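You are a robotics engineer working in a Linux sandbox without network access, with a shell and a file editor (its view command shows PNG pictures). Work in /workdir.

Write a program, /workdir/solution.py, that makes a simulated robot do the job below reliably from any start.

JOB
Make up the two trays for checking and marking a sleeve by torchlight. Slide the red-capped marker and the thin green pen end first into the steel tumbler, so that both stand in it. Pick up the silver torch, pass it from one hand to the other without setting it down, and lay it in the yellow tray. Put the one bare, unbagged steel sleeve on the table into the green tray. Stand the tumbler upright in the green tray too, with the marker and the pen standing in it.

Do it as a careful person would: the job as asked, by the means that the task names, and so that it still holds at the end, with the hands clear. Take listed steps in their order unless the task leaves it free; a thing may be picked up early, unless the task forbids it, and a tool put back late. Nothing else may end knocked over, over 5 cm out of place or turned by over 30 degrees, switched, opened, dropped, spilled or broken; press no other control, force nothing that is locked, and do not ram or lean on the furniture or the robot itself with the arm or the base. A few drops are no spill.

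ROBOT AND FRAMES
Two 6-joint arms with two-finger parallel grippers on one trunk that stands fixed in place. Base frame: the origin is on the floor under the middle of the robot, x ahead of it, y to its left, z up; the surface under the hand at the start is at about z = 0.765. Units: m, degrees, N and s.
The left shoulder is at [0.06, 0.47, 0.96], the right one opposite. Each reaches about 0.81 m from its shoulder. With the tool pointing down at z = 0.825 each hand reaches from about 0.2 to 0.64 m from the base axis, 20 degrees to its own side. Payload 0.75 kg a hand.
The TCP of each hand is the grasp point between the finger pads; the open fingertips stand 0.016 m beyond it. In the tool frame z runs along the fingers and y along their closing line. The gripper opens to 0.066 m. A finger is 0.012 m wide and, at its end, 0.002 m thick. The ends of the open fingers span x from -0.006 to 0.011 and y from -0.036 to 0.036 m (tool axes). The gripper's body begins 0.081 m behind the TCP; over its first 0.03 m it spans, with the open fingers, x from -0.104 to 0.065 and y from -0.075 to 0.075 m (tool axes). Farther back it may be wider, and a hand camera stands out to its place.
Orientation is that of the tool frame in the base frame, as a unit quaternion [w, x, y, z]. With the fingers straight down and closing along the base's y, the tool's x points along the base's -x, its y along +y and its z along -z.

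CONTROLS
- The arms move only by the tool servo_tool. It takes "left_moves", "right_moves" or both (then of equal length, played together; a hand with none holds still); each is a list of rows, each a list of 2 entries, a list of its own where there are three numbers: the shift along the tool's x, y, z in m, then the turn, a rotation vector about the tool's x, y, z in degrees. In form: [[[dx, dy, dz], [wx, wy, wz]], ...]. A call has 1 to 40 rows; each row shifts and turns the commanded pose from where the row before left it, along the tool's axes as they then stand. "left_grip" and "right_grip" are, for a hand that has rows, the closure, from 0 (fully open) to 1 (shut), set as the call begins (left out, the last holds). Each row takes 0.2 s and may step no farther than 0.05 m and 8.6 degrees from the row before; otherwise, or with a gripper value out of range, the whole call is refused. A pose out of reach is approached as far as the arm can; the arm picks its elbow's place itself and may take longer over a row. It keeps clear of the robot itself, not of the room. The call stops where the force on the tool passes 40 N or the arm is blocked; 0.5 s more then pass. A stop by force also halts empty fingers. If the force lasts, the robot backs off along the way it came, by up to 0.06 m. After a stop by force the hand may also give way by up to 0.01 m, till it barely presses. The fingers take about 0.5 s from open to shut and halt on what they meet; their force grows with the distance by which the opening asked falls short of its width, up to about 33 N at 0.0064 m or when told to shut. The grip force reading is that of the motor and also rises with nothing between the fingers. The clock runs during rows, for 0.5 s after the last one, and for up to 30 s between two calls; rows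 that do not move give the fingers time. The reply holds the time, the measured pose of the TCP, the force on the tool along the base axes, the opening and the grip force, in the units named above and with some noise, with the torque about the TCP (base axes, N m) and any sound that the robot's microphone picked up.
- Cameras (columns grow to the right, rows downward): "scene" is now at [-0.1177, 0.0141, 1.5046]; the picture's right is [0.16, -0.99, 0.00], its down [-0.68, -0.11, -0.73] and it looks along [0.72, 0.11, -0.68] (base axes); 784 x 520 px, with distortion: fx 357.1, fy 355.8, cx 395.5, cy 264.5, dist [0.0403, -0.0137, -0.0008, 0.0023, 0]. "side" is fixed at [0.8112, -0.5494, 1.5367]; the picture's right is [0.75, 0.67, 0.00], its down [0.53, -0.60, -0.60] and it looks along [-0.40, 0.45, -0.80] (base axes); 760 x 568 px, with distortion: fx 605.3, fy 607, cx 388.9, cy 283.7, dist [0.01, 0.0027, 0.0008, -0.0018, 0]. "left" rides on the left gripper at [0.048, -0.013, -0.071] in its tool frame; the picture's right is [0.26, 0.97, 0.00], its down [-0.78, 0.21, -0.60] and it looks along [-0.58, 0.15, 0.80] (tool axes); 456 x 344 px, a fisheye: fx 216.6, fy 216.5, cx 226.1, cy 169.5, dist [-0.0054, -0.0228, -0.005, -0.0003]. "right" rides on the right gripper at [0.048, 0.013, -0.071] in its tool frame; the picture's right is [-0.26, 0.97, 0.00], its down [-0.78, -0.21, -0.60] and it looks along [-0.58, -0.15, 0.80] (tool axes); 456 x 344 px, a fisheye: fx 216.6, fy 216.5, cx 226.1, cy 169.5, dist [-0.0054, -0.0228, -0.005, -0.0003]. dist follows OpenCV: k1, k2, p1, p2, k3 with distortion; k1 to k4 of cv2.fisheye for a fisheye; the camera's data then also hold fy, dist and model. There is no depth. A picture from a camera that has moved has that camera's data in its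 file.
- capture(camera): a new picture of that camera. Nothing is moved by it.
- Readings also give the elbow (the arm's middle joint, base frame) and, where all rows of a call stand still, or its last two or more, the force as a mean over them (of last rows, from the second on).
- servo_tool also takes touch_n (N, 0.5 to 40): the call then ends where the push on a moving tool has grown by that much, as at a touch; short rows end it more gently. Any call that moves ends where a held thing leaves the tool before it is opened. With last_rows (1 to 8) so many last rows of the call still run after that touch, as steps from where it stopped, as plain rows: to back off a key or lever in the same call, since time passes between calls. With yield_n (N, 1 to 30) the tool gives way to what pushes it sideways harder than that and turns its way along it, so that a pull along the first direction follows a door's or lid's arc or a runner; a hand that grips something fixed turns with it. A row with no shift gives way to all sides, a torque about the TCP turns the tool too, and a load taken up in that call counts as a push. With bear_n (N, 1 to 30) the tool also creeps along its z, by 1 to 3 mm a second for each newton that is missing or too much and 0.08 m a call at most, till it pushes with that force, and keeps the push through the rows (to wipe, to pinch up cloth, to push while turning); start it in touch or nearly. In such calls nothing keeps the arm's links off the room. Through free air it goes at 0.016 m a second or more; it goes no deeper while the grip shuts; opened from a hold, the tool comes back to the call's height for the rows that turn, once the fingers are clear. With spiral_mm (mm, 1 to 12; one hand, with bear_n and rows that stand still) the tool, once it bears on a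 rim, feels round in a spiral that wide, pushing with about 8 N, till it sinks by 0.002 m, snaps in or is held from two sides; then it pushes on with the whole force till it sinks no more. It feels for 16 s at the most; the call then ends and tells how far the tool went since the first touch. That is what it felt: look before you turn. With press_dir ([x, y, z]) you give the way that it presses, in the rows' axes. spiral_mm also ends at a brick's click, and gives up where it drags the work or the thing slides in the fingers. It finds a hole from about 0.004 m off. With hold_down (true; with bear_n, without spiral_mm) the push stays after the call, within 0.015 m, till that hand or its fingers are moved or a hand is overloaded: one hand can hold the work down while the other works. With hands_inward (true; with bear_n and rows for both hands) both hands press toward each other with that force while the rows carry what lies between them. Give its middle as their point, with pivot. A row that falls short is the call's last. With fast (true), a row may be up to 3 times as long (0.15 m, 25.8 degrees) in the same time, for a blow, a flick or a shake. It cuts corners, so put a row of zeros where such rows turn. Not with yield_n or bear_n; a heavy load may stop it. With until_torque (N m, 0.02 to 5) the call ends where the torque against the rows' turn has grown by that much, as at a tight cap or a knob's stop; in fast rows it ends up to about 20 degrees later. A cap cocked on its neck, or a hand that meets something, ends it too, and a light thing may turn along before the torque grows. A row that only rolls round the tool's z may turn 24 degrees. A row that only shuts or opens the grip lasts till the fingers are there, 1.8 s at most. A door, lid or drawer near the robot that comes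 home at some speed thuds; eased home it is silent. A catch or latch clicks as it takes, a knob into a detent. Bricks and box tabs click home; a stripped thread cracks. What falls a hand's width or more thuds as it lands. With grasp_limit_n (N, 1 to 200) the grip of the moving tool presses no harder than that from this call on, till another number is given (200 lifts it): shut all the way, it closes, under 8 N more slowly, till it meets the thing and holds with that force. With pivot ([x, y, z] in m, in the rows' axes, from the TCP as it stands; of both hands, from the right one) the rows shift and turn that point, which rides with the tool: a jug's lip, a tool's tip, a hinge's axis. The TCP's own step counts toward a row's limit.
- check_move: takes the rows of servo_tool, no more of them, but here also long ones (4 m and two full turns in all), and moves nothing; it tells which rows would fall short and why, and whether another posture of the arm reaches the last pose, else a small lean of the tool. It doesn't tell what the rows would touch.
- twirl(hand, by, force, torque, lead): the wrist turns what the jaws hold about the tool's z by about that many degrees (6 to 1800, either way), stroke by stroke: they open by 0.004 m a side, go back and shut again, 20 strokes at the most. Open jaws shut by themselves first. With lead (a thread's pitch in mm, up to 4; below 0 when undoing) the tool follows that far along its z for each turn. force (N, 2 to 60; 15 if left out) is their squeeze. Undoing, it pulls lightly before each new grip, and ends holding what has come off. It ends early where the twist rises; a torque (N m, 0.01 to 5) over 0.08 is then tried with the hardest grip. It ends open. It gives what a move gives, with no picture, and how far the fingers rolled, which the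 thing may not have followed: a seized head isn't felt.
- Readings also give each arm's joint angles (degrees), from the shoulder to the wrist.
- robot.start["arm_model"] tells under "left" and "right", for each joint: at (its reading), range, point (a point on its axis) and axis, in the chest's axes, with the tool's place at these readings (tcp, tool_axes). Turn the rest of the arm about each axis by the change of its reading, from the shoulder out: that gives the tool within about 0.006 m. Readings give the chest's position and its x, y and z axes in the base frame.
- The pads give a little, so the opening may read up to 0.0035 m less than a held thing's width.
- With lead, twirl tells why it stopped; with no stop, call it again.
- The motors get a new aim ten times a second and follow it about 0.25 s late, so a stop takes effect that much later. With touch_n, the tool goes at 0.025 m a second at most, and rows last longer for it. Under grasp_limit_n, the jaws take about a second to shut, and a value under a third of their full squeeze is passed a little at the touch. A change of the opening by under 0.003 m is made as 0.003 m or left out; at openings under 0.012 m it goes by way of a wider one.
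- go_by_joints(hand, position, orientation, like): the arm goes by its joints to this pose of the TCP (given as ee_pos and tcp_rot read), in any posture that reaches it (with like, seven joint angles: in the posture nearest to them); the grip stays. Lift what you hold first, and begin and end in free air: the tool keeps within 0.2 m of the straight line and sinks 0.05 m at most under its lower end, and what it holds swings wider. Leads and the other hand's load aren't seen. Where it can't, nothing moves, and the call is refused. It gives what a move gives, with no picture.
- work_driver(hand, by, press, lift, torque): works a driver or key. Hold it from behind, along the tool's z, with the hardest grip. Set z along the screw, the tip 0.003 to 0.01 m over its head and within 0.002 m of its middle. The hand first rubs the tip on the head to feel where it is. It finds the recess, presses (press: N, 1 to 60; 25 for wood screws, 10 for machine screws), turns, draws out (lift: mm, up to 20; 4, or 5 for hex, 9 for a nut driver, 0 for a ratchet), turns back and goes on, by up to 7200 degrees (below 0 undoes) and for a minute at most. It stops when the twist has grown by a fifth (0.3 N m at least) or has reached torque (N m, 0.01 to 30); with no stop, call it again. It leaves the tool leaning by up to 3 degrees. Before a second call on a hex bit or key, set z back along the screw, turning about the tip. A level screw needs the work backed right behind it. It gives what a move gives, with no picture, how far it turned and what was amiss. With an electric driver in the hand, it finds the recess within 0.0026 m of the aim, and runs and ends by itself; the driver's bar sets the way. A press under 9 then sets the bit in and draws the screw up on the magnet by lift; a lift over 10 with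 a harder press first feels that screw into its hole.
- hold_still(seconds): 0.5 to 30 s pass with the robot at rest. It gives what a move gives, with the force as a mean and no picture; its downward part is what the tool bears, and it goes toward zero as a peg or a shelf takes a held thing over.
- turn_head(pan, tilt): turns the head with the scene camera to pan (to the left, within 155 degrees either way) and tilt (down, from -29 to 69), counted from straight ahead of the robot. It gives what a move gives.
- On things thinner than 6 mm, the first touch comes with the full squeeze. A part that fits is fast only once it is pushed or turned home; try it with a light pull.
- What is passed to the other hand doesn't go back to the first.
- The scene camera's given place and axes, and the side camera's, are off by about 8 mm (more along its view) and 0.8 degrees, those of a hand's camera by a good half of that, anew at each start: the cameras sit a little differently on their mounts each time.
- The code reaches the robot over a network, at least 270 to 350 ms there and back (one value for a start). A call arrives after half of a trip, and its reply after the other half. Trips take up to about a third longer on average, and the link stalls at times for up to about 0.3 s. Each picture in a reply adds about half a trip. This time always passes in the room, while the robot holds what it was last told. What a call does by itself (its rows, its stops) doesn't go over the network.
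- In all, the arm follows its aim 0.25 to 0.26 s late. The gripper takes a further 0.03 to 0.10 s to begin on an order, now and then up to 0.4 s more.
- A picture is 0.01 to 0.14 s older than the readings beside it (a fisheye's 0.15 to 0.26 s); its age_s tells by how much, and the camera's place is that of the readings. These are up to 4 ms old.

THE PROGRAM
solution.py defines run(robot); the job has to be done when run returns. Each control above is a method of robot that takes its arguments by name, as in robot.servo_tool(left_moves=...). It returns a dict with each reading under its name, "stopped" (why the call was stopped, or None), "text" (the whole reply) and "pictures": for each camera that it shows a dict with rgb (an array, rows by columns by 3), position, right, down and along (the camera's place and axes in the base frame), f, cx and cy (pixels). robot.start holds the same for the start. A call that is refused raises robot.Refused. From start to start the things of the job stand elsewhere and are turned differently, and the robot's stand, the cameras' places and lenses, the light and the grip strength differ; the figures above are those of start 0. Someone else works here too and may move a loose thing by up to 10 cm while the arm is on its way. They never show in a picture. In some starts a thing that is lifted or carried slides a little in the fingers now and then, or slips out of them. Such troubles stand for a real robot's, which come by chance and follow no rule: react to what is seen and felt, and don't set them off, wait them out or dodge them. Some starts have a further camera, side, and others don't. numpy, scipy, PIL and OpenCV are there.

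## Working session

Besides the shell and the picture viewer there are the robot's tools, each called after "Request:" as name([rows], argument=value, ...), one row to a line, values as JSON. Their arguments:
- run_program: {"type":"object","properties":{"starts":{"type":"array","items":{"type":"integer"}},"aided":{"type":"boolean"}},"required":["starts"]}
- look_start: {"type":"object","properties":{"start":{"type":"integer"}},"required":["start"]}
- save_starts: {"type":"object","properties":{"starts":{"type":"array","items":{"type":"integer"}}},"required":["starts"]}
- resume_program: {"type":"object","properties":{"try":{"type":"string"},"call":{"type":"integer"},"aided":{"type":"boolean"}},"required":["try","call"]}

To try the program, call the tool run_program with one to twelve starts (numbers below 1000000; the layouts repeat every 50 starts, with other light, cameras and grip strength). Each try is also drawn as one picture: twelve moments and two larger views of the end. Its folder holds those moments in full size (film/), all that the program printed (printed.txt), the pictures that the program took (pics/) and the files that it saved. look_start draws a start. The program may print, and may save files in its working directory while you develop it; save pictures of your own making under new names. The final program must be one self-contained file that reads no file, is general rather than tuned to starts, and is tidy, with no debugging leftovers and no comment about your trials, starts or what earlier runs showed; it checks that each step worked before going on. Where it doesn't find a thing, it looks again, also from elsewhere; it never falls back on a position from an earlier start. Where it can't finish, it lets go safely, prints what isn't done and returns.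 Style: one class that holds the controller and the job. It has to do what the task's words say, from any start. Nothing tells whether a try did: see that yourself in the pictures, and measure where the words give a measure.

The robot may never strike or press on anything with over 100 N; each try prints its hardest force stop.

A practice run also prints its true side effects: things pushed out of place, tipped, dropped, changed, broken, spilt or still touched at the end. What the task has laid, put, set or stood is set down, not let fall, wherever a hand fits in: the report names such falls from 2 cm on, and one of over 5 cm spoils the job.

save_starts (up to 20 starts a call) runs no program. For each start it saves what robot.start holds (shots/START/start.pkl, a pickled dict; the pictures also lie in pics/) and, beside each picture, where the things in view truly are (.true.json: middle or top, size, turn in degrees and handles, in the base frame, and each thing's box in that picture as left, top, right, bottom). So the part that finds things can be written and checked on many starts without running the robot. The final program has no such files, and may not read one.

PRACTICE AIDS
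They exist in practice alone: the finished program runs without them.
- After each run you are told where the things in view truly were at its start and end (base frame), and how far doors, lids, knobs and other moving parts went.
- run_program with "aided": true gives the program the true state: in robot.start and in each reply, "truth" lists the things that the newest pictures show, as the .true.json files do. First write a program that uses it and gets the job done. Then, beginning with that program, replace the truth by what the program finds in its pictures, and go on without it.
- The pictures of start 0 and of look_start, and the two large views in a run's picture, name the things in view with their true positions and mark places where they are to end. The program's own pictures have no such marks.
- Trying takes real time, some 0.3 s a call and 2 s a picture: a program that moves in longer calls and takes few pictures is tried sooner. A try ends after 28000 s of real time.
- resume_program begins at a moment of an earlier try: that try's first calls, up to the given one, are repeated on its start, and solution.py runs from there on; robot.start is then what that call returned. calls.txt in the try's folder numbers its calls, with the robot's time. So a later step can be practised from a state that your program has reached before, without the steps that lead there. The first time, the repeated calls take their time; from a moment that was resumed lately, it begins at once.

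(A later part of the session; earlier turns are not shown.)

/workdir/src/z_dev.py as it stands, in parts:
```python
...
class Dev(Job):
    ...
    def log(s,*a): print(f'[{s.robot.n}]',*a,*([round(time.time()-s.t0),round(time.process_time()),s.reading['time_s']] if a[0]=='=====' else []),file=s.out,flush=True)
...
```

```bash
cd /workdir && cat > hl.py <<'E'
import sys,re,glob,numpy as np
for d in sorted(sum([glob.glob(f'runs/{p}*') for p in sys.argv[1].split(',')],[])):
    out=[];last=None
    for l in open(d+'/log.txt'):
        m=re.match(r'\[(\d+)\] +(\w+) (ok|MISS) (\[.*?\]) +\S* *est-true (\[.*?\]) tilt (\S+) held (\[.*?\]) axis (\[.*?\])',l.replace('np.float64',''))
        if m:
            n,name,ok,F,e,t,p,a=m.groups(); F,e,p,a=map(eval,(F,e,p,a))
            ch='' if not last or last[0]!=name else ' d%.0f/%.0f°'%(np.linalg.norm(np.subtract(p,last[1])),np.degrees(np.linalg.norm(np.subtract(a,last[2]))))
            out.append(f"{n}{name[:3]}{'' if ok=='ok' else '!'} {F[0][0] if F else ''}{ch} e{np.linalg.norm(e):.0f}"); last=name,p,a
    print(d[5:],' | '.join(out))
E
python3 hl.py 009,010,011 | cut -c1-900
```

```text
009_start4 15mar 0.57 e26 | 18mar! -0.29 d0/0° e217 | 19mar! -0.31 d0/0° e216 | 35mar 0.64 d25/13° e2 | 37mar! -0.06 d0/0° e97 | 53mar 0.67 d5/115° e7 | 55mar 0.62 d3/2° e6 | 75pen 0.7 e3 | 77pen 0.67 d4/3° e8 | 95tor 0.38 e5 | 97tor 0.4 d2/0° e7 | 99tor 0.62 d7/5° e7 | 108tor 0.5 d42/14° e9 | 110tor 0.42 d2/2° e7 | 128sle 0.37 e7 | 130sle! -0.08 d0/0° e147 | 146sle 0.37 d2/2° e4 | 148sle 0.48 d6/0° e4 | 206tum 0.64 e2 | 208tum 0.67 d0/0° e3
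010_start50 18mar 0.61 e7 | 20mar 0.79 d4/4° e11 | 105pen 0.78 e4 | 107pen 0.57 d5/3° e21 | 108pen 0.59 d1/0° e20 | 111pen 0.54 d5/1° e20 | 112pen 0.54 d1/0° e20 | 124tor 0.43 e3 | 126tor 0.57 d1/0° e5 | 129tor 0.57 d22/3° e21 | 129pen! -0.4 e930 | 138tor 0.55 e11 | 138pen! 0.0 e991 | 141tor 0.61 e10 | 141pen! 0.0 e942 | 150pen! -0.32 d0/0° e940 | 161sle 0.65 e2 | 163sle 0.72 d1/1° e2 | 176pen! -0.3 e1103 | 178pen! -0.31 d0/0° e1088 | 185tum! 0.26 e54 | 185pen! -0.36 e1111 | 188tum! 0.3 e106
010_start52 16mar 0.87 e4 | 76pen 0.55 e3 | 94pen 0.57 d1/1° e5 | 97pen 0.64 d4/2° e21 | 98pen 0.68 d1/3° e22 | 101pen 0.62 d2/1° e21 | 102pen 0.63 d0/2° e21 | 105pen 0.65 d0/1° e21 | 106pen 0.64 d0/1° e21 | 109pen 0.71 d0/1° e21 | 110pen 0.69 d0/1° e20 | 113pen 0.69 d1/1° e21 | 114pen 0.72 d1/1° e20 | 120pen! -0.28 d0/0° e940 | 122pen! -0.23 d0/0° e929 | 123pen! -0.25 d0/0° e928 | 138tor 0.42 e5 | 140tor 0.38 d0/1° e15 | 142tor 0.58 d30/4° e17 | 143tor! 0.22 d0/0° e17 | 159tor 0.47 d29/3° e2 | 160tor 0.51 d1/1° e2 | 162tor 0.46 d0/0° e3 | 164tor 0.38 d0/0° e2 | 166tor 0.39 d0/1° e4 | 181sle 0.55 e2 | 183sle 0.67 d0/1° e4 | 203tum 0.75 e1 | 205tum 0.87 d0/0° e4
010_start62 16mar 0.67 e3 | 18mar 0.72 d3/2° e21 | 39pen 0.63 e5 | 41pen 0.61 d8/1° e29 | 42pen 0.64 d2/0° e29 | 45pen 0.62 d1/2° e29 | 46pen 0.61 d0/1° e29 | 49pen 0.62 d1/1° e29 | 50pen 0.62 d0/1° e29 | 52pen 0.63 d1/0° e28 | 54pen 0.61 d0/1° e26 | 56pen 0.62 d1/1° e25 | 69tor 0.42 e3 | 71tor 0.43 d4/1° e10 | 73tor 0.45 d3/1° e12 | 75pen! -0.15 e1037 | 80tor 0.5 e9 | 81tor 0.5 d0/0° e9 | 87tor 0.48 d1/0° e2 | 88tor 0.48 d0/0° e2 | 93tor 0.48 d0/0° e2 | 94tor 0.47 d0/0° e2 | 99tor 0.43 d1/0° e8 | 100tor 0.4 d0/0° e8 | 106tor 0.39 d0/0° e3 | 107tor 0.41 d1/0° e2 | 116tor! 0.0 d0/0° e1005 | 118tor! -0.02 d0/0° e982 | 125tor! 0.03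 d0/0° e934 | 125sle 0.57 e6 | 128tor! 0.07 e903 | 128sle 0.65 e2 | 137tor! -0.09 e881 | 141tor! -0.02 d0/0° e1004 | 143tor! -0.02 d0/0° e990 | 144tor! -0.03 d0/0° e990 | 159tum 0.52 e3 | 161tum 0.7 d1/0° e6 | 162tum 0.7 d0/0° e6 | 165tum 0.72 d1/1° e6 | 166tum 0.
010_start71 16mar 0.74 e6 | 18mar 0.7 d4/1° e7 | 41pen! -0.39 e95 | 42pen! -0.39 d0/0° e95 | 75pen 0.69 d2/1° e1 | 78pen 0.65 d5/1° e12 | 98tor 0.43 e7 | 100tor 0.45 d2/1° e14 | 102tor 0.58 d13/2° e3 | 111tor 0.54 d28/2° e7 | 113tor 0.54 d1/1° e5 | 114tor 0.52 d0/0° e6 | 117tor 0.4 d0/0° e4 | 118tor 0.38 d0/0° e4 | 121tor 0.39 d0/0° e5 | 122tor 0.39 d0/0° e4 | 125tor 0.36 d0/0° e9 | 147sle 0.69 e12 | 177sle 0.56 d13/21° e4 | 179sle 0.71 d1/1° e3 | 201tum 0.5 e5 | 219tum 0.48 d111/65° e6 | 221tum 0.44 d13/3° e8 | 222tum 0.48 d5/3° e9 | 224tum 0.48 d4/3° e6 | 226tum 0.53 d2/0° e4 | 228tum 0.47 d6/3° e4 | 230tum 0.56 d6/3° e5
010_start81 16mar 0.8 e5 | 18mar 0.71 d1/0° e3 | 39pen 0.7 e4 | 41pen 0.56 d1/0° e9 | 42pen 0.57 d0/0° e9 | 45pen 0.55 d0/0° e9 | 46pen 0.55 d0/0° e9 | 49pen 0.59 d0/0° e17 | 78tor 0.3 e13 | 99tor 0.51 d21/112° e3 | 101tor 0.54 d3/0° e3 | 103tor 0.62 d13/3° e10 | 112tor 0.59 d4/106° e9 | 115tor 0.59 d2/2° e7 | 135sle 0.63 e2 | 137sle 0.78 d1/0° e2 | 159tum 0.88 e4 | 161tum 0.88 d1/1° e4
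010_start89 17mar 0.76 e7 | 19mar 0.71 d4/4° e11 | 20mar 0.72 d0/0° e10 | 23mar 0.68 d0/0° e9 | 24mar 0.68 d0/0° e9 | 27mar 0.67 d0/0° e10 | 28mar 0.67 d0/0° e10 | 31mar 0.68 d0/0° e10 | 32mar 0.68 d0/0° e10 | 35mar 0.68 d0/0° e8 | 68pen 0.67 e5 | 70pen 0.61 d2/0° e8 | 71pen 0.63 d0/0° e8 | 74pen 0.63 d1/4° e8 | 75pen 0.63 d1/2° e8 | 78pen 0.61 d0/1° e7 | 79pen 0.59 d0/0° e8 | 82pen 0.61 d0/0° e8 | 83pen 0.61 d0/1° e7 | 85pen 0.67 d0/1° e7 | 92pen! -0.42 d0/0° e1025 | 94pen! 0.13 d0/0° e925 | 95pen! 0.14 d0/0° e926 | 142sle 0.76 e4 | 144sle 0.77 d1/0° e2 | 166tum 0.65 e3 | 168tum 0.77 d0/0° e3
011_start50 17mar 0.69 e3 | 19mar 0.75 d1/1° e6 | 24mar 0.43 d2/1° e6 | 44pen 0.66 e2 | 46pen 0.71 d1/1° e4 | 51pen -0.04 d73/3° e76 | 70tor 0.43 e3 | 72tor 0.54 d0/0° e3 | 74tor 0.57 d0/0° e2 | 83tor 0.61 d37/2° e5 | 85tor 0.64 d2/1° e5 | 90tor 0.73 d5/1° e9 | 105sle 0.63 e24 | 107sle 0.57 d4/0° e24 | 116sle 0.5 d1/12° e26 | 118sle 0.6 d0/1° e26 | 150sle 0.79 d58/35° e5 | 152sle 0.73 d1/1° e5 | 157sle 0.71 d1/2° e3 | 204tum 0.81 e5 | 246tum 0.63 d47/22° e5 | 248tum 0.72 d2/1° e2 | 253tum 0.68 d7/4° e3
011_start52 16mar 0.86 e2 | 36mar 0.72 d2/115° e3 | 38mar 0.77 d1/0° e5 | 42mar 0.42 d2/1° e3 | 65pen 0.49 e6 | 68pen 0.49 d1/1° e5 | 72pen 0.44 d1/1° e2 | 77pen 0.5 d0/0° e4 | 82pen 0.43 d1/1° e3 | 103tor 0.43 e4 | 123tor 0.4 d1/0° e5 | 125tor 0.3 d0/0° e6 | 127tor 0.64 d0/0° e6 | 136tor 0.64 d41/14° e5 | 138tor 0.48 d4/3° e3 | 143tor 0.61 d1/1° e3 | 161sle 0.55 e5 | 163sle 0.57 d1/2° e5 | 168sle 0.79 d3/2° e4 | 209tum 0.62 e6 | 211tum 0.6 d0/0° e5 | 216tum 0.56 d6/4° e5
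```

```bash
cd /workdir && ls && wc -l src/*.py && cat src/a_base.py src/b_shapes.py
```

```text
build.sh
ed.py
ev0.py
ev1.py
ev2.py
fit0.py
geo.py
hl.py
hm.py
hm2.py
lg.sh
m1.txt
m2.txt
mock.py
mont.py
orc.py
pics
rp.py
runs
sh.sh
shots
sm.py
sol.py
solution.py
src
src_old1
st.py
st2.py
st3.py
stand.pkl
start0
t.py
t2.py
tab.py
tab2.py
v
x1.py
x2.py
x3.py
   94 src/a_base.py
  200 src/b_shapes.py
  224 src/c_vision.py
  177 src/d_arms.py
  828 src/e_job.py
   74 src/z_dev.py
 1597 total
"""Make up the two trays: pens into the tumbler, torch into the yellow tray,
sleeve and tumbler into the green tray.

The head camera finds the things, the hand cameras measure them from close by,
and one Kalman filter keeps their places together with the errors of the head
and of both hands. Every grasp is chosen from many by reach and clearance.
"""
import contextlib
import itertools
from types import SimpleNamespace as Record

import cv2
import numpy as np
from scipy.linalg import block_diag
from scipy.spatial import cKDTree
from scipy.spatial.transform import Rotation

TABLE = 0.765
UP = np.array([0.0, 0.0, 1.0])
DEG = np.pi / 180
HANDS = ("left", "right")


# ---------------------------------------------------------------- geometry

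def unit(v):
    return v / (np.linalg.norm(v, axis=-1, keepdims=True) + 1e-12)


def vec(x, y, z):
    """Vectors from three parts that are broadcast against each other."""
    return np.stack(np.broadcast_arrays(x, y, z), -1).astype(float)


def turn(rotvec):
    """Rotation matrices of rotation vectors."""
    rotvec = np.asarray(rotvec, float)
    return Rotation.from_rotvec(rotvec.reshape(-1, 3)).as_matrix().reshape(rotvec.shape + (3,))


def turn_of(axes):
    """Rotation vectors of rotation matrices."""
    return Rotation.from_matrix(axes).as_rotvec()


def about_x(angle):
    return turn(vec(angle, 0, 0))


def about_y(angle):
    return turn(vec(0, angle, 0))


def about_z(angle):
    return turn(vec(0, 0, angle))


def pose(point, axes):
    """Homogeneous 4 x 4 poses."""
    point, axes = np.asarray(point, float), np.asarray(axes, float)
    out = np.zeros(np.broadcast_shapes(point.shape[:-1], axes.shape[:-2]) + (4, 4))
    out[..., :3, :3], out[..., :3, 3], out[..., 3, 3] = axes, point, 1
    return out


def inverse(poses):
    back = np.swapaxes(poses[..., :3, :3], -1, -2)
    return pose(-(back @ poses[..., :3, 3:])[..., 0], back)


def carry(poses, points):
    """Points (n, 3), given in the frame of each pose, in the outer frame."""
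    return points @ np.swapaxes(poses[..., :3, :3], -1, -2) + poses[..., None, :3, 3]


def shifted(poses, by):
    return pose(poses[..., :3, 3] + by, poses[..., :3, :3])


def twisted(at, twists):
    """Poses after twists: each a shift and a turn about the pose's origin, in the base axes."""
    return pose(at[..., :3, 3] + twists[..., :3], turn(twists[..., 3:]) @ at[..., :3, :3])


def alike(a, b, apart, angle):
    """Whether two poses differ by less than that distance and that angle."""
    return np.linalg.norm((a - b)[:3, 3]) < apart and np.linalg.norm(turn_of(a[:3, :3].T @ b[:3, :3])) < angle


def grid(*ranges):
    """All combinations of the values, one array for each range."""
    return [part.ravel() for part in np.meshgrid(*ranges, indexing="ij")]


# ------------------------------------------------------------------ shapes
# Round things have their axis along their own z. Lying ones have their origin
# in the middle, standing ones under their foot. Tints name colour channels.

STEEL, GREEN, YELLOW, RED, DARK, BRIGHT, BUSY = range(7)
TRAYS, PENS = ("green tray", "yellow tray"), ("marker", "pen")
TRAY_RIM, TRAY_FOOT, TRAY_HEIGHT, TRAY_FLOOR = (0.095, 0.060), (0.091, 0.056), 0.035, 0.004
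TUMBLER_HEIGHT, TUMBLER_FLOOR = 0.097, 0.004
SOLID = -1.0


def edges(points, along, face_a, face_b, outward, crease, tint):
    """Edge marks between two faces. A crease shows when either face does, any
    other edge only where it is the outline. The tint lies on the inner side."""
    parts = np.broadcast_arrays(points, along, face_a, face_b, outward)
    return np.hstack([*parts, np.tile([crease, tint], (len(points), 1))])


def circle(count):
    angle = (np.arange(count) + 0.5) * 2 * np.pi / count
    return vec(np.cos(angle), np.sin(angle), 0)


def ring(z, radius, count, kind, facing=1, tint=STEEL, slope=0.0):
    """A circle: an 'end' or 'rim' of the body, a 'band' on it, or a 'bore' in it."""
    radial = circle(count)
    points, along, wall, face = radius * radial + z * UP, np.cross(UP, radial), radial - slope * UP, facing * UP
    if kind == "band":
        return edges(points, along, wall, wall, face, 1, tint)
    if kind == "bore":
        return edges(points, along, -wall, -wall, radial, 1, tint)
    return edges(points, along, wall, face, radial + face, kind == "rim", tint)


def line(start, end, count, face, outward, tint):
    points = np.linspace(start, end, count + 2)[1:-1]
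    return edges(points, unit(np.subtract(end, start)), face, face, outward, 1, tint)


def flank(start, end, count, tint=STEEL):
    """Outline marks on both sides of a round body, between two (z, radius)."""
    slope = (end[1] - start[1]) / (end[0] - start[0])
    return [(z, radius, slope, side, tint)
            for z, radius in np.linspace(start, end, count + 2)[1:-1] for side in (-1, 1)]


def spots(points, tint, weight):
    """Points that show a tint (weight above zero) or do not (below), sharing the weight."""
    return [(*point, tint, weight / len(points)) for point in points]


def axial(start, end, count, x=0.0, ys=(0.0,)):
    """Points in rows along a thing's axis."""
    return vec(*grid([x], ys, np.linspace(start, end, count)))


def shape(fixed, flanks=(), tinted=(), telling=(), walls=((0, 0, 0), (0, 0, 0)), lie=None, period=360,
          cue=None, sure=(0.6, 0.6)):
    """telling: spots that only serve to tell the thing from others. walls: rows of z, inner and outer
    radius. lie: height of the origin and pitch of the axis, for a thing that lies. period: the turn
    after which it looks the same. cue: a tint that shows within so far of its origin.
    sure: the agreements from which on it counts as seen, at its known place and in a search."""
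    walls = np.array(walls, float)
    heights = np.linspace(walls[0, 0], walls[-1, 0], 2 + int(np.ptp(walls[:, 0]) / 0.012))
    around = circle(8 if walls[0, 1] == SOLID else 16)
    skin = np.vstack([np.interp(z, walls[:, 0], walls[:, 2]) * around + z * UP for z in heights])
    rest = np.eye(4) if lie is None else pose(lie[0] * UP, about_y(np.pi / 2 - lie[1]))
    marked = dict(fixed=np.vstack(fixed), flanks=np.reshape(flanks, (-1, 5)), period=period, cue=cue)
    sought = Record(**marked, spots=np.reshape([*tinted, *telling], (-1, 5)), sure=sure[1])
    return Record(**marked, spots=np.reshape(tinted, (-1, 5)), sure=sure[0], sought=sought,
                  walls=walls, skin=skin, rest=rest)


def tray_shape(tint):
    fixed, tinted = [], []
    for axis, sign in itertools.product((0, 1), (-1, 1)):
        out, run = sign * np.eye(3)[axis], np.eye(3)[1 - axis]
        wall = out - UP * (TRAY_RIM[axis] - TRAY_FOOT[axis]) / TRAY_HEIGHT
        for half, z, face in ((TRAY_RIM, TRAY_HEIGHT, UP), (TRAY_FOOT, 0.0, -UP)):
            steps = np.linspace(-1, 1, (12, 20)[axis])[:, None] * (half[1 - axis] - 0.014)
            fixed.append(edges(half[axis] * out + steps * run + z * UP, run, wall, face, out + face, 0, tint))
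        for gap, weight in ((-0.012, 0.08), (0.012, -0.08)):
            middle, reach = (TRAY_RIM[axis] + gap) * out + TRAY_HEIGHT * UP, (TRAY_RIM[1 - axis] - 0.015) * run
            tinted += spots(np.linspace(middle - reach, middle + reach, 5 + 2 * axis), tint, weight)
    walls = [(z, half[1] - 0.003, half[1]) for z, half in ((0, TRAY_FOOT), (TRAY_HEIGHT, TRAY_RIM))]
    form = shape(fixed, tinted=tinted, walls=walls, period=180, cue=(tint, 0.03), sure=(0.45, 0.5))
    form.skin = form.fixed[:, :3]
    return form


def switch_edges():
    corners = vec(-0.0162, [-0.005, 0.005, 0.005, -0.005], [-0.003, -0.003, 0.014, 0.014])
    return [line(a, b, 3, (-1, 0, 0), (a + b) / 2 - corners.mean(0), DARK)
            for a, b in zip(corners, np.roll(corners, 1, 0))]


def finger_edges(side):
    """The outline of an open finger as its hand's camera sees it, in the tool's frame."""
    corners = np.array([(-0.0208, 0.0383, -0.040), (-0.0013, 0.033, 0.0145), (0.0081, 0.033, 0.0145),
                        (0.0081, 0.0356, 0.0145), (0.0141, 0.047, -0.014)]) * (1, side, 1)
    return [line(corners[0], corners[1], 18, (1, -side, 0), (0, -side, 0), DARK),
            line(corners[1], corners[2], 4, (1, -side, -1), UP, DARK),
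            line(corners[3], corners[4], 10, (1, 0, 0), (1, 0, 1), DARK)]


OPEN_FINGERS = shape(finger_edges(-1) + finger_edges(1))
SHAPES = {
    "green tray": tray_shape(GREEN),
    "yellow tray": tray_shape(YELLOW),
    "marker": shape(
        [ring(-0.0675, 0.007, 12, "end", -1, RED), ring(-0.0595, 0.008, 12, "band", 1, RED),
         ring(0.0205, 0.009, 12, "band", -1, RED), ring(0.0672, 0.006, 12, "end", 1, RED)],
        flank((-0.058, 0.0085), (0.019, 0.0085), 9) + flank((0.02, 0.009), (0.066, 0.009), 7, RED),
        spots(axial(0.027, 0.061, 8), RED, 0.35) + spots(axial(-0.0645, -0.0625, 2), RED, 0.1)
        + spots(axial(-0.045, 0.008, 4), RED, -0.2),
        walls=[(-0.0675, SOLID, 0.0085), (0.0675, SOLID, 0.009)], lie=(0.009, 0.0), cue=(RED, 0.04),
        sure=(0.4, 0.42)),
    "tumbler": shape(
        [ring(TUMBLER_HEIGHT, 0.037, 44, "rim"), ring(0.002, 0.026, 20, "end", -1, slope=0.11)],
        flank((0.004, 0.027), (0.080, 0.033), 9),
        telling=spots(axial(0.03, 0.09, 3), STEEL, -0.2) + spots(0.02 * circle(6) + 0.04 * UP, BUSY, -0.3),
        walls=[(0, 0.025, 0.027), (0.080, 0.0315, 0.033), (TUMBLER_HEIGHT, 0.034, 0.037)],
        period=0, cue=(BUSY, 0.045), sure=(0.35, 0.4)),
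    "torch": shape(
        [ring(-0.083, 0.013, 14, "end", -1), ring(-0.063, 0.0145, 10, "band"), ring(0.054, 0.0215, 10, "band"),
         ring(0.063, 0.022, 14, "band"), ring(0.082, 0.022, 18, "rim")] + switch_edges(),
        flank((-0.083, 0.0148), (0.024, 0.0142), 14) + flank((0.024, 0.0142), (0.044, 0.0215), 3)
        + flank((0.044, 0.0215), (0.082, 0.022), 5),
        spots(axial(0.002, 0.009, 3, -0.0162), DARK, 0.08),
        spots(axial(-0.07, 0.07, 5), STEEL, -0.3)
        + spots(axial(-0.07, -0.015, 5, -0.009), BRIGHT, 0.06) + spots(axial(0.03, 0.072, 4, -0.013), BRIGHT, 0.06)
        + spots(axial(-0.1, 0.1, 5, ys=(-0.036, 0.036)), BUSY, -0.1)
        + spots(axial(-0.102, 0.107, 2, ys=(-0.016, 0, 0.016)), BUSY, -0.15),
        walls=[(-0.0835, SOLID, 0.0148), (0.024, SOLID, 0.0142), (0.044, SOLID, 0.0215), (0.0835, SOLID, 0.022)],
        lie=(0.0187, 3 * DEG), cue=(BUSY, 0.012), sure=(0.25, 0.2)),
    "sleeve": shape(
        [ring(0.035, 0.033, 36, "rim"), ring(0.0, 0.033, 28, "end", -1), ring(0.020, 0.021, 24, "bore", slope=0.6)],
        flank((0.0, 0.033), (0.035, 0.033), 3),
        telling=spots(0.027 * circle(6) + 0.03 * UP, STEEL, -0.3) + spots(0.008 * circle(6) + 0.022 * UP, BUSY, -0.3)
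        + spots(0.008 * circle(6) + 0.022 * UP, BRIGHT, -0.3) + spots(0.052 * circle(12) + 0.017 * UP, BUSY, -0.2),
        walls=[(0, 0.021, 0.033), (0.020, 0.021, 0.033), (0.035, 0.028, 0.033)], period=0, cue=(BUSY, 0.03),
        sure=(0.35, 0.25)),
    "pen": shape(
        [ring(-0.061, 0.0035, 8, "end", -1, GREEN), ring(0.020, 0.005, 10, "band", 1, GREEN),
         ring(0.053, 0.0045, 10, "band", 1, DARK), ring(-0.0125, 0.005, 8, "band", 1, GREEN),
         ring(-0.0105, 0.005, 8, "band", -1, GREEN)],
        flank((-0.06, 0.005), (0.02, 0.005), 11, GREEN) + flank((0.02, 0.005), (0.053, 0.005), 5, DARK),
        spots(axial(-0.057, 0.016, 10), GREEN, 0.25) + spots(axial(0.026, 0.048, 4), DARK, 0.1)
        + spots(axial(-0.05, 0.05, 3, ys=(-0.014, 0.014)), GREEN, -0.3) + spots(axial(0.028, 0.07, 4), GREEN, -0.15),
        walls=[(-0.071, SOLID, 0.003), (-0.06, SOLID, 0.0055), (0.053, SOLID, 0.005), (0.071, SOLID, 0.001)],
        lie=(0.005, 0.0), cue=(GREEN, 0.015), sure=(0.3, 0.33)),
}
# Stretches of the pens, about 6 mm each: place on the axis, tint and weight (below zero if the tint has ended).
STRIPES = {
    "marker": np.vstack([vec(np.linspace(0.024, 0.065, 8), RED, 1), vec((-0.065, -0.061), RED, 1.5),
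                         vec(np.linspace(-0.055, 0.016, 12), BRIGHT, 0.6),
                         vec((-0.08, -0.05, -0.04, 0.0, 0.01, 0.08, 0.09), RED, -0.7)]),
    "pen": np.vstack([vec(np.linspace(-0.058, 0.017, 14), GREEN, 1), vec(np.linspace(0.023, 0.050, 6), DARK, 0.8),
                      vec((-0.084, -0.076, -0.069, 0.03, 0.038, 0.076), GREEN, -0.7), vec((0.076, 0.084), DARK, -0.4)]),
}
# The votes from which on a pen counts as seen in the tumbler.
STANDS = {"marker": 1.6, "pen": 3.3}


def outline(form, eye):
    """A shape's edge marks as seen from eye (m, 3), all in the shape's frame:
    points, unit steps outward across the edge, visibility and tints."""
    fixed, eye = form.fixed, eye[:, None]
    points = np.broadcast_to(fixed[:, :3], (len(eye), len(fixed), 3))
    rays = unit(points - eye)
    face_a, face_b = ((rays * fixed[:, k:k + 3]).sum(-1) < 0 for k in (6, 9))
    shown = np.where(fixed[:, 15] > 0, face_a | face_b, face_a ^ face_b)
    across = np.cross(rays, fixed[:, 3:6])
    shown &= (across ** 2).sum(-1) > 0.1
    across *= np.sign((across * fixed[:, 12:15]).sum(-1, keepdims=True))

    z, radius, slope, side, tint = form.flanks.T
    cosine = (radius + slope * (eye[..., 2] - z)) / (np.hypot(eye[..., 0], eye[..., 1]) + 1e-9)
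    angle = np.arctan2(eye[..., 1], eye[..., 0]) + side * np.arccos(np.clip(cosine, -1, 1))
    cos, sin = np.cos(angle), np.sin(angle)
    return (np.concatenate([points, vec(radius * cos, radius * sin, z)], 1),
            unit(np.concatenate([across, vec(cos, sin, -slope)], 1)),
            np.concatenate([shown, abs(cosine) < 0.8], 1), np.r_[fixed[:, 16], tint].astype(int))


def resting(name, x, y, yaw, level=TABLE):
    """Poses of a thing that rests on a surface at that level."""
    return pose(vec(x, y, level), about_z(yaw)) @ SHAPES[name].rest


def distance(name, at, points):
    """How far the points are from the walls of a thing at that pose; below zero inside them."""
    x, y, z = np.moveaxis((points - at[:3, 3]) @ at[:3, :3], -1, 0)
    radial = np.maximum(abs(x) - TRAY_RIM[0] + TRAY_RIM[1], abs(y)) if name in TRAYS else np.hypot(x, y)
    heights, inner, outer = SHAPES[name].walls.T
    aside = np.maximum(radial - np.interp(z, heights, outer), np.interp(z, heights, inner) - radial)
    beyond = np.maximum(heights[0] - z, z - heights[-1])
    return np.hypot(np.maximum(aside, 0), np.maximum(beyond, 0)) + np.minimum(np.maximum(aside, beyond), 0)
```

```bash
cd /workdir && cat src/c_vision.py
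```

```text
# ------------------------------------------------------------------ vision

def camera_pose(picture):
    return pose(picture["position"], np.array([picture["right"], picture["down"], picture["along"]]).T)


def pixels(lens, points):
    """Pixel places of points in the camera's frame; far outside if it cannot see them."""
    x, y, z = np.moveaxis(points, -1, 0)
    k = lens["dist"]
    if lens["model"] == "fisheye":
        aside = np.hypot(x, y) + 1e-12
        angle = np.minimum(np.arctan2(aside, z), 1.4)
        a2 = angle * angle
        scale = angle * (1 + a2 * (k[0] + a2 * (k[1] + a2 * (k[2] + a2 * k[3])))) / aside
        x, y = x * scale, y * scale
    else:
        z = np.maximum(z, 0.55 * np.hypot(x, y))
        x, y = x / z, y / z
        r2 = x * x + y * y
        scale = 1 + r2 * (k[0] + r2 * (k[1] + r2 * k[4]))
        x, y = (x * scale + 2 * k[2] * x * y + k[3] * (r2 + 2 * x * x),
                y * scale + k[2] * (r2 + 2 * y * y) + 2 * k[3] * x * y)
    return np.stack([lens["f"] * x + lens["cx"], lens["fy"] * y + lens["cy"]], -1).astype(np.float32)


def sample(image, places):
    """Interpolated values at pixel places (m, n, 2); zero outside the picture."""
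    return cv2.remap(image, places, None, cv2.INTER_LINEAR)


def lens_mask(picture):
    """One where the picture is usable, else zero."""
    free = np.zeros(picture["rgb"].shape[:2], np.float32)
    free[3:-3, 3:-3] = 1
    if picture["model"] == "fisheye":
        rows, columns = np.indices(free.shape)
        free[np.hypot(columns - picture["cx"], rows - picture["cy"]) > picture["f"]] = 0
    return free


def analyse(picture):
    """A view: the picture with its tint channels and edge directions."""
    rgb = cv2.GaussianBlur(picture["rgb"].astype(np.float32), (0, 0), 0.7)
    grey = (rgb.max(2) > 70) & (rgb.max(2) < 235) & (rgb.min(2) > 0.6 * rgb.max(2))
    cast = np.median(rgb[grey] / rgb[grey].mean(1, keepdims=True), 0) if grey.any() else np.ones(3)
    rgb = rgb / cast.astype(np.float32)
    (r, g, b), top, tone = np.moveaxis(rgb, -1, 0), rgb.max(2) + 10, np.sqrt(rgb + 10)
    window = 51 if picture["model"] == "fisheye" else 25
    around = cv2.medianBlur(np.minimum(top, 255).astype(np.uint8), window)
    lightest = cv2.dilate(around, np.ones((window, window), np.uint8))
    detail = tone - 0.8 * cv2.GaussianBlur(tone, (0, 0), 2.5)
    gx, gy = (cv2.Sobel(detail, cv2.CV_32F, dx, 1 - dx, scale=1 / 8) for dx in (1, 0))
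    xx, yy, xy = (gx * gx).mean(2), (gy * gy).mean(2), (gx * gy).mean(2)
    floor = max(0.12, 2.5 * float(np.sqrt(np.percentile((xx + yy)[grey], 35))) if grey.any() else 0)
    field = np.dstack([xx - yy, 2 * xy]) / (xx + yy + floor ** 2)[..., None]
    tints = np.clip([(g - np.maximum(r, b)) / top / 0.24 - 0.2,
                     (np.minimum(r, g) - b) / top / 0.4 - 0.4,
                     (r - g - np.maximum(g - b, 0)) / top / 0.32 - 0.3,
                     (0.72 - top / lightest) / 0.25,
                     (rgb.min(2) + 10 - np.minimum(around, 225)) / 30 - 0.2,
                     (xx + yy) / (xx + yy + 4 * floor ** 2)], 0, 1).astype(np.float32)
    return Record(lens=picture, tone=tone, tints=tints, field=field, floor=floor, free=lens_mask(picture),
                  blurred={}, pose=camera_pose(picture))


def hide(view, points, margin=4):
    """Leave out the part of the view that the convex hull of these points covers."""
    local = carry(inverse(view.pose), points)
    local = local[unit(local)[:, 2] > 0.1]
    if len(local) > 2:
        hull = cv2.convexHull(pixels(view.lens, local).round().astype(np.int32))
        cv2.fillConvexPoly(view.free, hull, 0)
        cv2.polylines(view.free, [hull], True, 0, 2 * margin)


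def layers(view, blur):
    """Edge directions and tints, spread by that many pixels."""
    if blur not in view.blurred:
        field, tints = view.field, np.dstack(view.tints)
        if blur:
            field = cv2.GaussianBlur(field, (0, 0), blur) * (1 + 0.15 * blur)
            tints = cv2.GaussianBlur(tints, (0, 0), blur)
            tints[..., :BUSY - 1] = np.minimum(tints[..., :BUSY - 1] * (1 + 0.3 * blur), 1)
        view.blurred[blur] = field, tints
    return view.blurred[blur]


def agreement(view, form, poses, blur=0, partial=False):
    """How well the view shows the shape at each pose (1 at best), and what part of it is in view.
    A full score takes half of the outline in view, or a quarter if partial."""
    if len(poses) > 1500:
        parts = [agreement(view, form, poses[k:k + 1500], blur, partial) for k in range(0, len(poses), 1500)]
        return tuple(np.concatenate(part) for part in zip(*parts))
    field, tints = layers(view, blur)
    local = inverse(view.pose) @ poses
    points, across, shown, _ = outline(form, inverse(local)[:, :3, 3])
    places = pixels(view.lens, carry(local, points))
    du, dv = np.moveaxis(unit(pixels(view.lens, carry(local, points + 0.001 * across)) - places), -1, 0)
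    found = sample(field, places)
    weight = shown * sample(view.free, places)
    total = (weight * (found[..., 0] * (du * du - dv * dv) + found[..., 1] * 2 * du * dv)).sum(1)
    share = weight.sum(1) / np.maximum(shown.sum(1), 1)
    score = total / np.maximum(weight.sum(1), (0.25 if partial else 0.5) * shown.sum(1) + 1)
    if len(form.spots):
        places = pixels(view.lens, carry(local, form.spots[:, :3]))
        found, tint, weight = sample(tints, places), form.spots[:, 3].astype(int), form.spots[:, 4]
        value = np.where(tint == STEEL, found[..., :3].max(-1), found[:, np.arange(len(tint)), tint - 1])
        missing, weight = np.where(weight > 0, 1 - value, value), abs(weight) * sample(view.free, places)
        score = score - (weight * missing).sum(1) / np.maximum(weight.sum(1) / abs(form.spots[:, 4]).sum(), 0.3)
    return score, share


def pixel_size(view, point):
    return np.linalg.norm(point - view.pose[:3, 3]) / view.lens["f"]


def marks(view, form, at):
    """The shape's edge marks that show at that pose: points (shape's frame), ways across
    (base axes), tints, and the size of a pixel at each."""
    points, across, shown, tint = outline(form, carry(inverse(at), view.pose[None, :3, 3]))
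    points, across = points[shown], across[shown] @ at[:3, :3].T
    size = np.linalg.norm(carry(at, points) - view.pose[:3, 3], axis=1) / view.lens["f"]
    return points, across, tint[shown[0]], size


def leverage(points, across, at):
    """How far each mark moves across its edge for each part of a twist of the pose."""
    return np.hstack([across, np.cross(points @ at[:3, :3].T, across)])


def measure_edges(view, form, at, reach):
    """Look for each edge mark of the shape at that pose, up to reach pixels aside. Gives the
    marks that are found, the ways across, how far off they are seen, and their weights."""
    points, across, tint, size = marks(view, form, at)
    steps = np.arange(-reach - 2, reach + 2.1, 0.5)
    rails = carry(at, points)[:, None] + (size[:, None] * steps)[..., None] * across[:, None]
    places = pixels(view.lens, carry(inverse(view.pose), rails))
    tone, steps = sample(view.tone, places), steps[4:-4]
    strength = np.linalg.norm(tone[:, 5:-3] - tone[:, 3:-5], axis=-1) / np.sqrt(3)
    colour = sample(layers(view, 0)[1], places)[np.arange(len(tint)), :, tint - 1]
    strength *= np.where(tint[:, None] == STEEL, 1, np.clip(2 * (colour[:, :-8] - colour[:, 8:]), 0, 1))
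    peak = (strength * np.exp(-0.7 * (steps / reach) ** 2)).argmax(1)
    inner = np.clip(peak, 1, len(steps) - 2)
    before, top, after = (strength[np.arange(len(peak)), inner + k] for k in (-1, 0, 1))
    offset = steps[inner] + 0.5 * np.clip((after - before) / np.maximum(2 * (2 * top - before - after), 1e-6), -1, 1)
    good = (peak == inner) & (top > 1.5 * view.floor) & (sample(view.free, places).min(1) > 0.9)
    weight = np.where(tint == STEEL, 0.6, 1.0) / size
    return points[good], across[good], (offset * size)[good], weight[good]


def fit(view, form, at, spread, partial=False):
    """The shape's pose in the view, near the expected one. spread: rows of twists, each of one
    standard deviation. Also gives what the picture says of the twist from the expected pose."""
    points, across, _, size = marks(view, form, at)
    effect = leverage(points, across, at) @ spread.T / size[:, None]
    power, mix = np.linalg.eigh(2 * effect.T @ effect / max(len(points), 1))
    spread, reach = mix.T @ spread, np.sqrt(np.maximum(power, 1e-9))
    chance, kept, level, count = np.random.default_rng(0), np.zeros((1, len(spread))), 1.3 * reach.max(), 3000
    while True:
        steps = chance.normal(size=(count, len(spread))) * np.minimum(1.3, level / reach)
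        tries = np.vstack([kept, kept[np.arange(count) % len(kept)] + steps])
        score, _ = agreement(view, form, twisted(at, tries @ spread), int(np.clip(level / 2, 0, 4)), partial)
        kept = tries[np.argsort(0.006 * (tries ** 2).sum(1) - score)[:12]]
        if level < 1:
            break
        level, count = min(level / 2, 6), 500

    amount = kept[0]
    for aside in (4, 3, 2.5):
        now = twisted(at, amount @ spread)
        points, across, offset, weight = measure_edges(view, form, now, aside)
        rows = leverage(points, across, now) * weight[:, None]
        wanted = offset * weight + rows @ (amount @ spread)
        for _ in range(4):
            trust = rows.T / (1 + (wanted - rows @ (amount @ spread)) ** 2)
            info, pull = trust @ rows, trust @ wanted
            amount = np.linalg.solve(spread @ info @ spread.T + np.eye(len(spread)), spread @ pull)
    now = twisted(at, amount @ spread)
    score, share = agreement(view, form, np.stack([now, twisted(at, kept[0] @ spread)]), 0, partial)
    return Record(pose=now, score=score.mean(), share=share[0], info=info, pull=pull, strain=np.linalg.norm(amount))


def stripe_votes(view, name, poses):
    """For each pose of a pen and each of its stripes: the point, the pixel, and the vote of the view,
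    by the length that it sees. A stripe should show its tint more than both its sides do."""
    z, tint, weight = STRIPES[name].T
    radius, tint = SHAPES[name].rest[2, 3], tint.astype(int)
    points = carry(poses, vec(0, 0, z))
    rays = points - view.pose[:3, 3]
    across = np.cross(rays, poses[:, None, :3, 2])
    length = np.linalg.norm(across, axis=-1) / (rays ** 2).sum(-1) * np.linalg.norm(rays.mean((0, 1)))
    light = np.log(view.tone.max(2))
    maps = cv2.GaussianBlur(np.dstack([*view.tints[:RED], -light / 0.3, light / 0.15]), (0, 0),
                            0.3 * radius / pixel_size(view, points.mean((0, 1))))
    places = [pixels(view.lens, carry(inverse(view.pose), points + side * radius * unit(across))) for side in (-2, 0, 2)]
    left, middle, right = (sample(maps, at)[:, np.arange(len(z)), tint - 1] for at in places)
    ridge = np.clip(middle - np.maximum(left, right) - 0.3 * (tint == DARK), 0, 1)
    lacking = np.select([tint == BRIGHT, tint == DARK], [0.3, 1 - ridge], np.clip(1 - 2 * middle, 0, 1))
    return points, places[1], length * weight * (ridge - 0.5 * lacking * (weight > 0))


def promising(view, form, points):
    """Which of these points are in view and have the shape's cue near them."""
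    tint, reach = form.cue
    plain = (view.tints[tint - 1] * view.free < 0.2).astype(np.uint8)
    local = carry(inverse(view.pose), points)
    places = pixels(view.lens, local)[None]
    aside = sample(cv2.distanceTransform(plain, cv2.DIST_L2, 3), places)[0]
    return (aside * np.linalg.norm(local, axis=1) / view.lens["f"] < reach) & (sample(lens_mask(view.lens), places)[0] > 0.5)


def search(view, form, poses, step, count=6):
    """The best fits, the best first, among poses of a resting thing on a grid of that step."""
    size = pixel_size(view, poses[:, :3, 3].mean(0))
    score, _ = agreement(view, form, poses, int(np.clip(round(step / size / 2), 1, 4)))
    spread = np.diag([step, step, 0.5 * size, 0, 0, 0.12 * (form.period > 0)])
    fits = []
    while len(fits) < count and score.max() > 0:
        best = poses[score.argmax()]
        fits.append(fit(view, form, best, spread))
        near = np.linalg.norm(poses[:, :3, 3] - best[:3, 3], axis=1) < 2.5 * step
        score[near & (poses[:, :3, 2] @ best[:3, 2] > 0.8)] = -1
    return sorted(fits, key=lambda found: -found.score)
```

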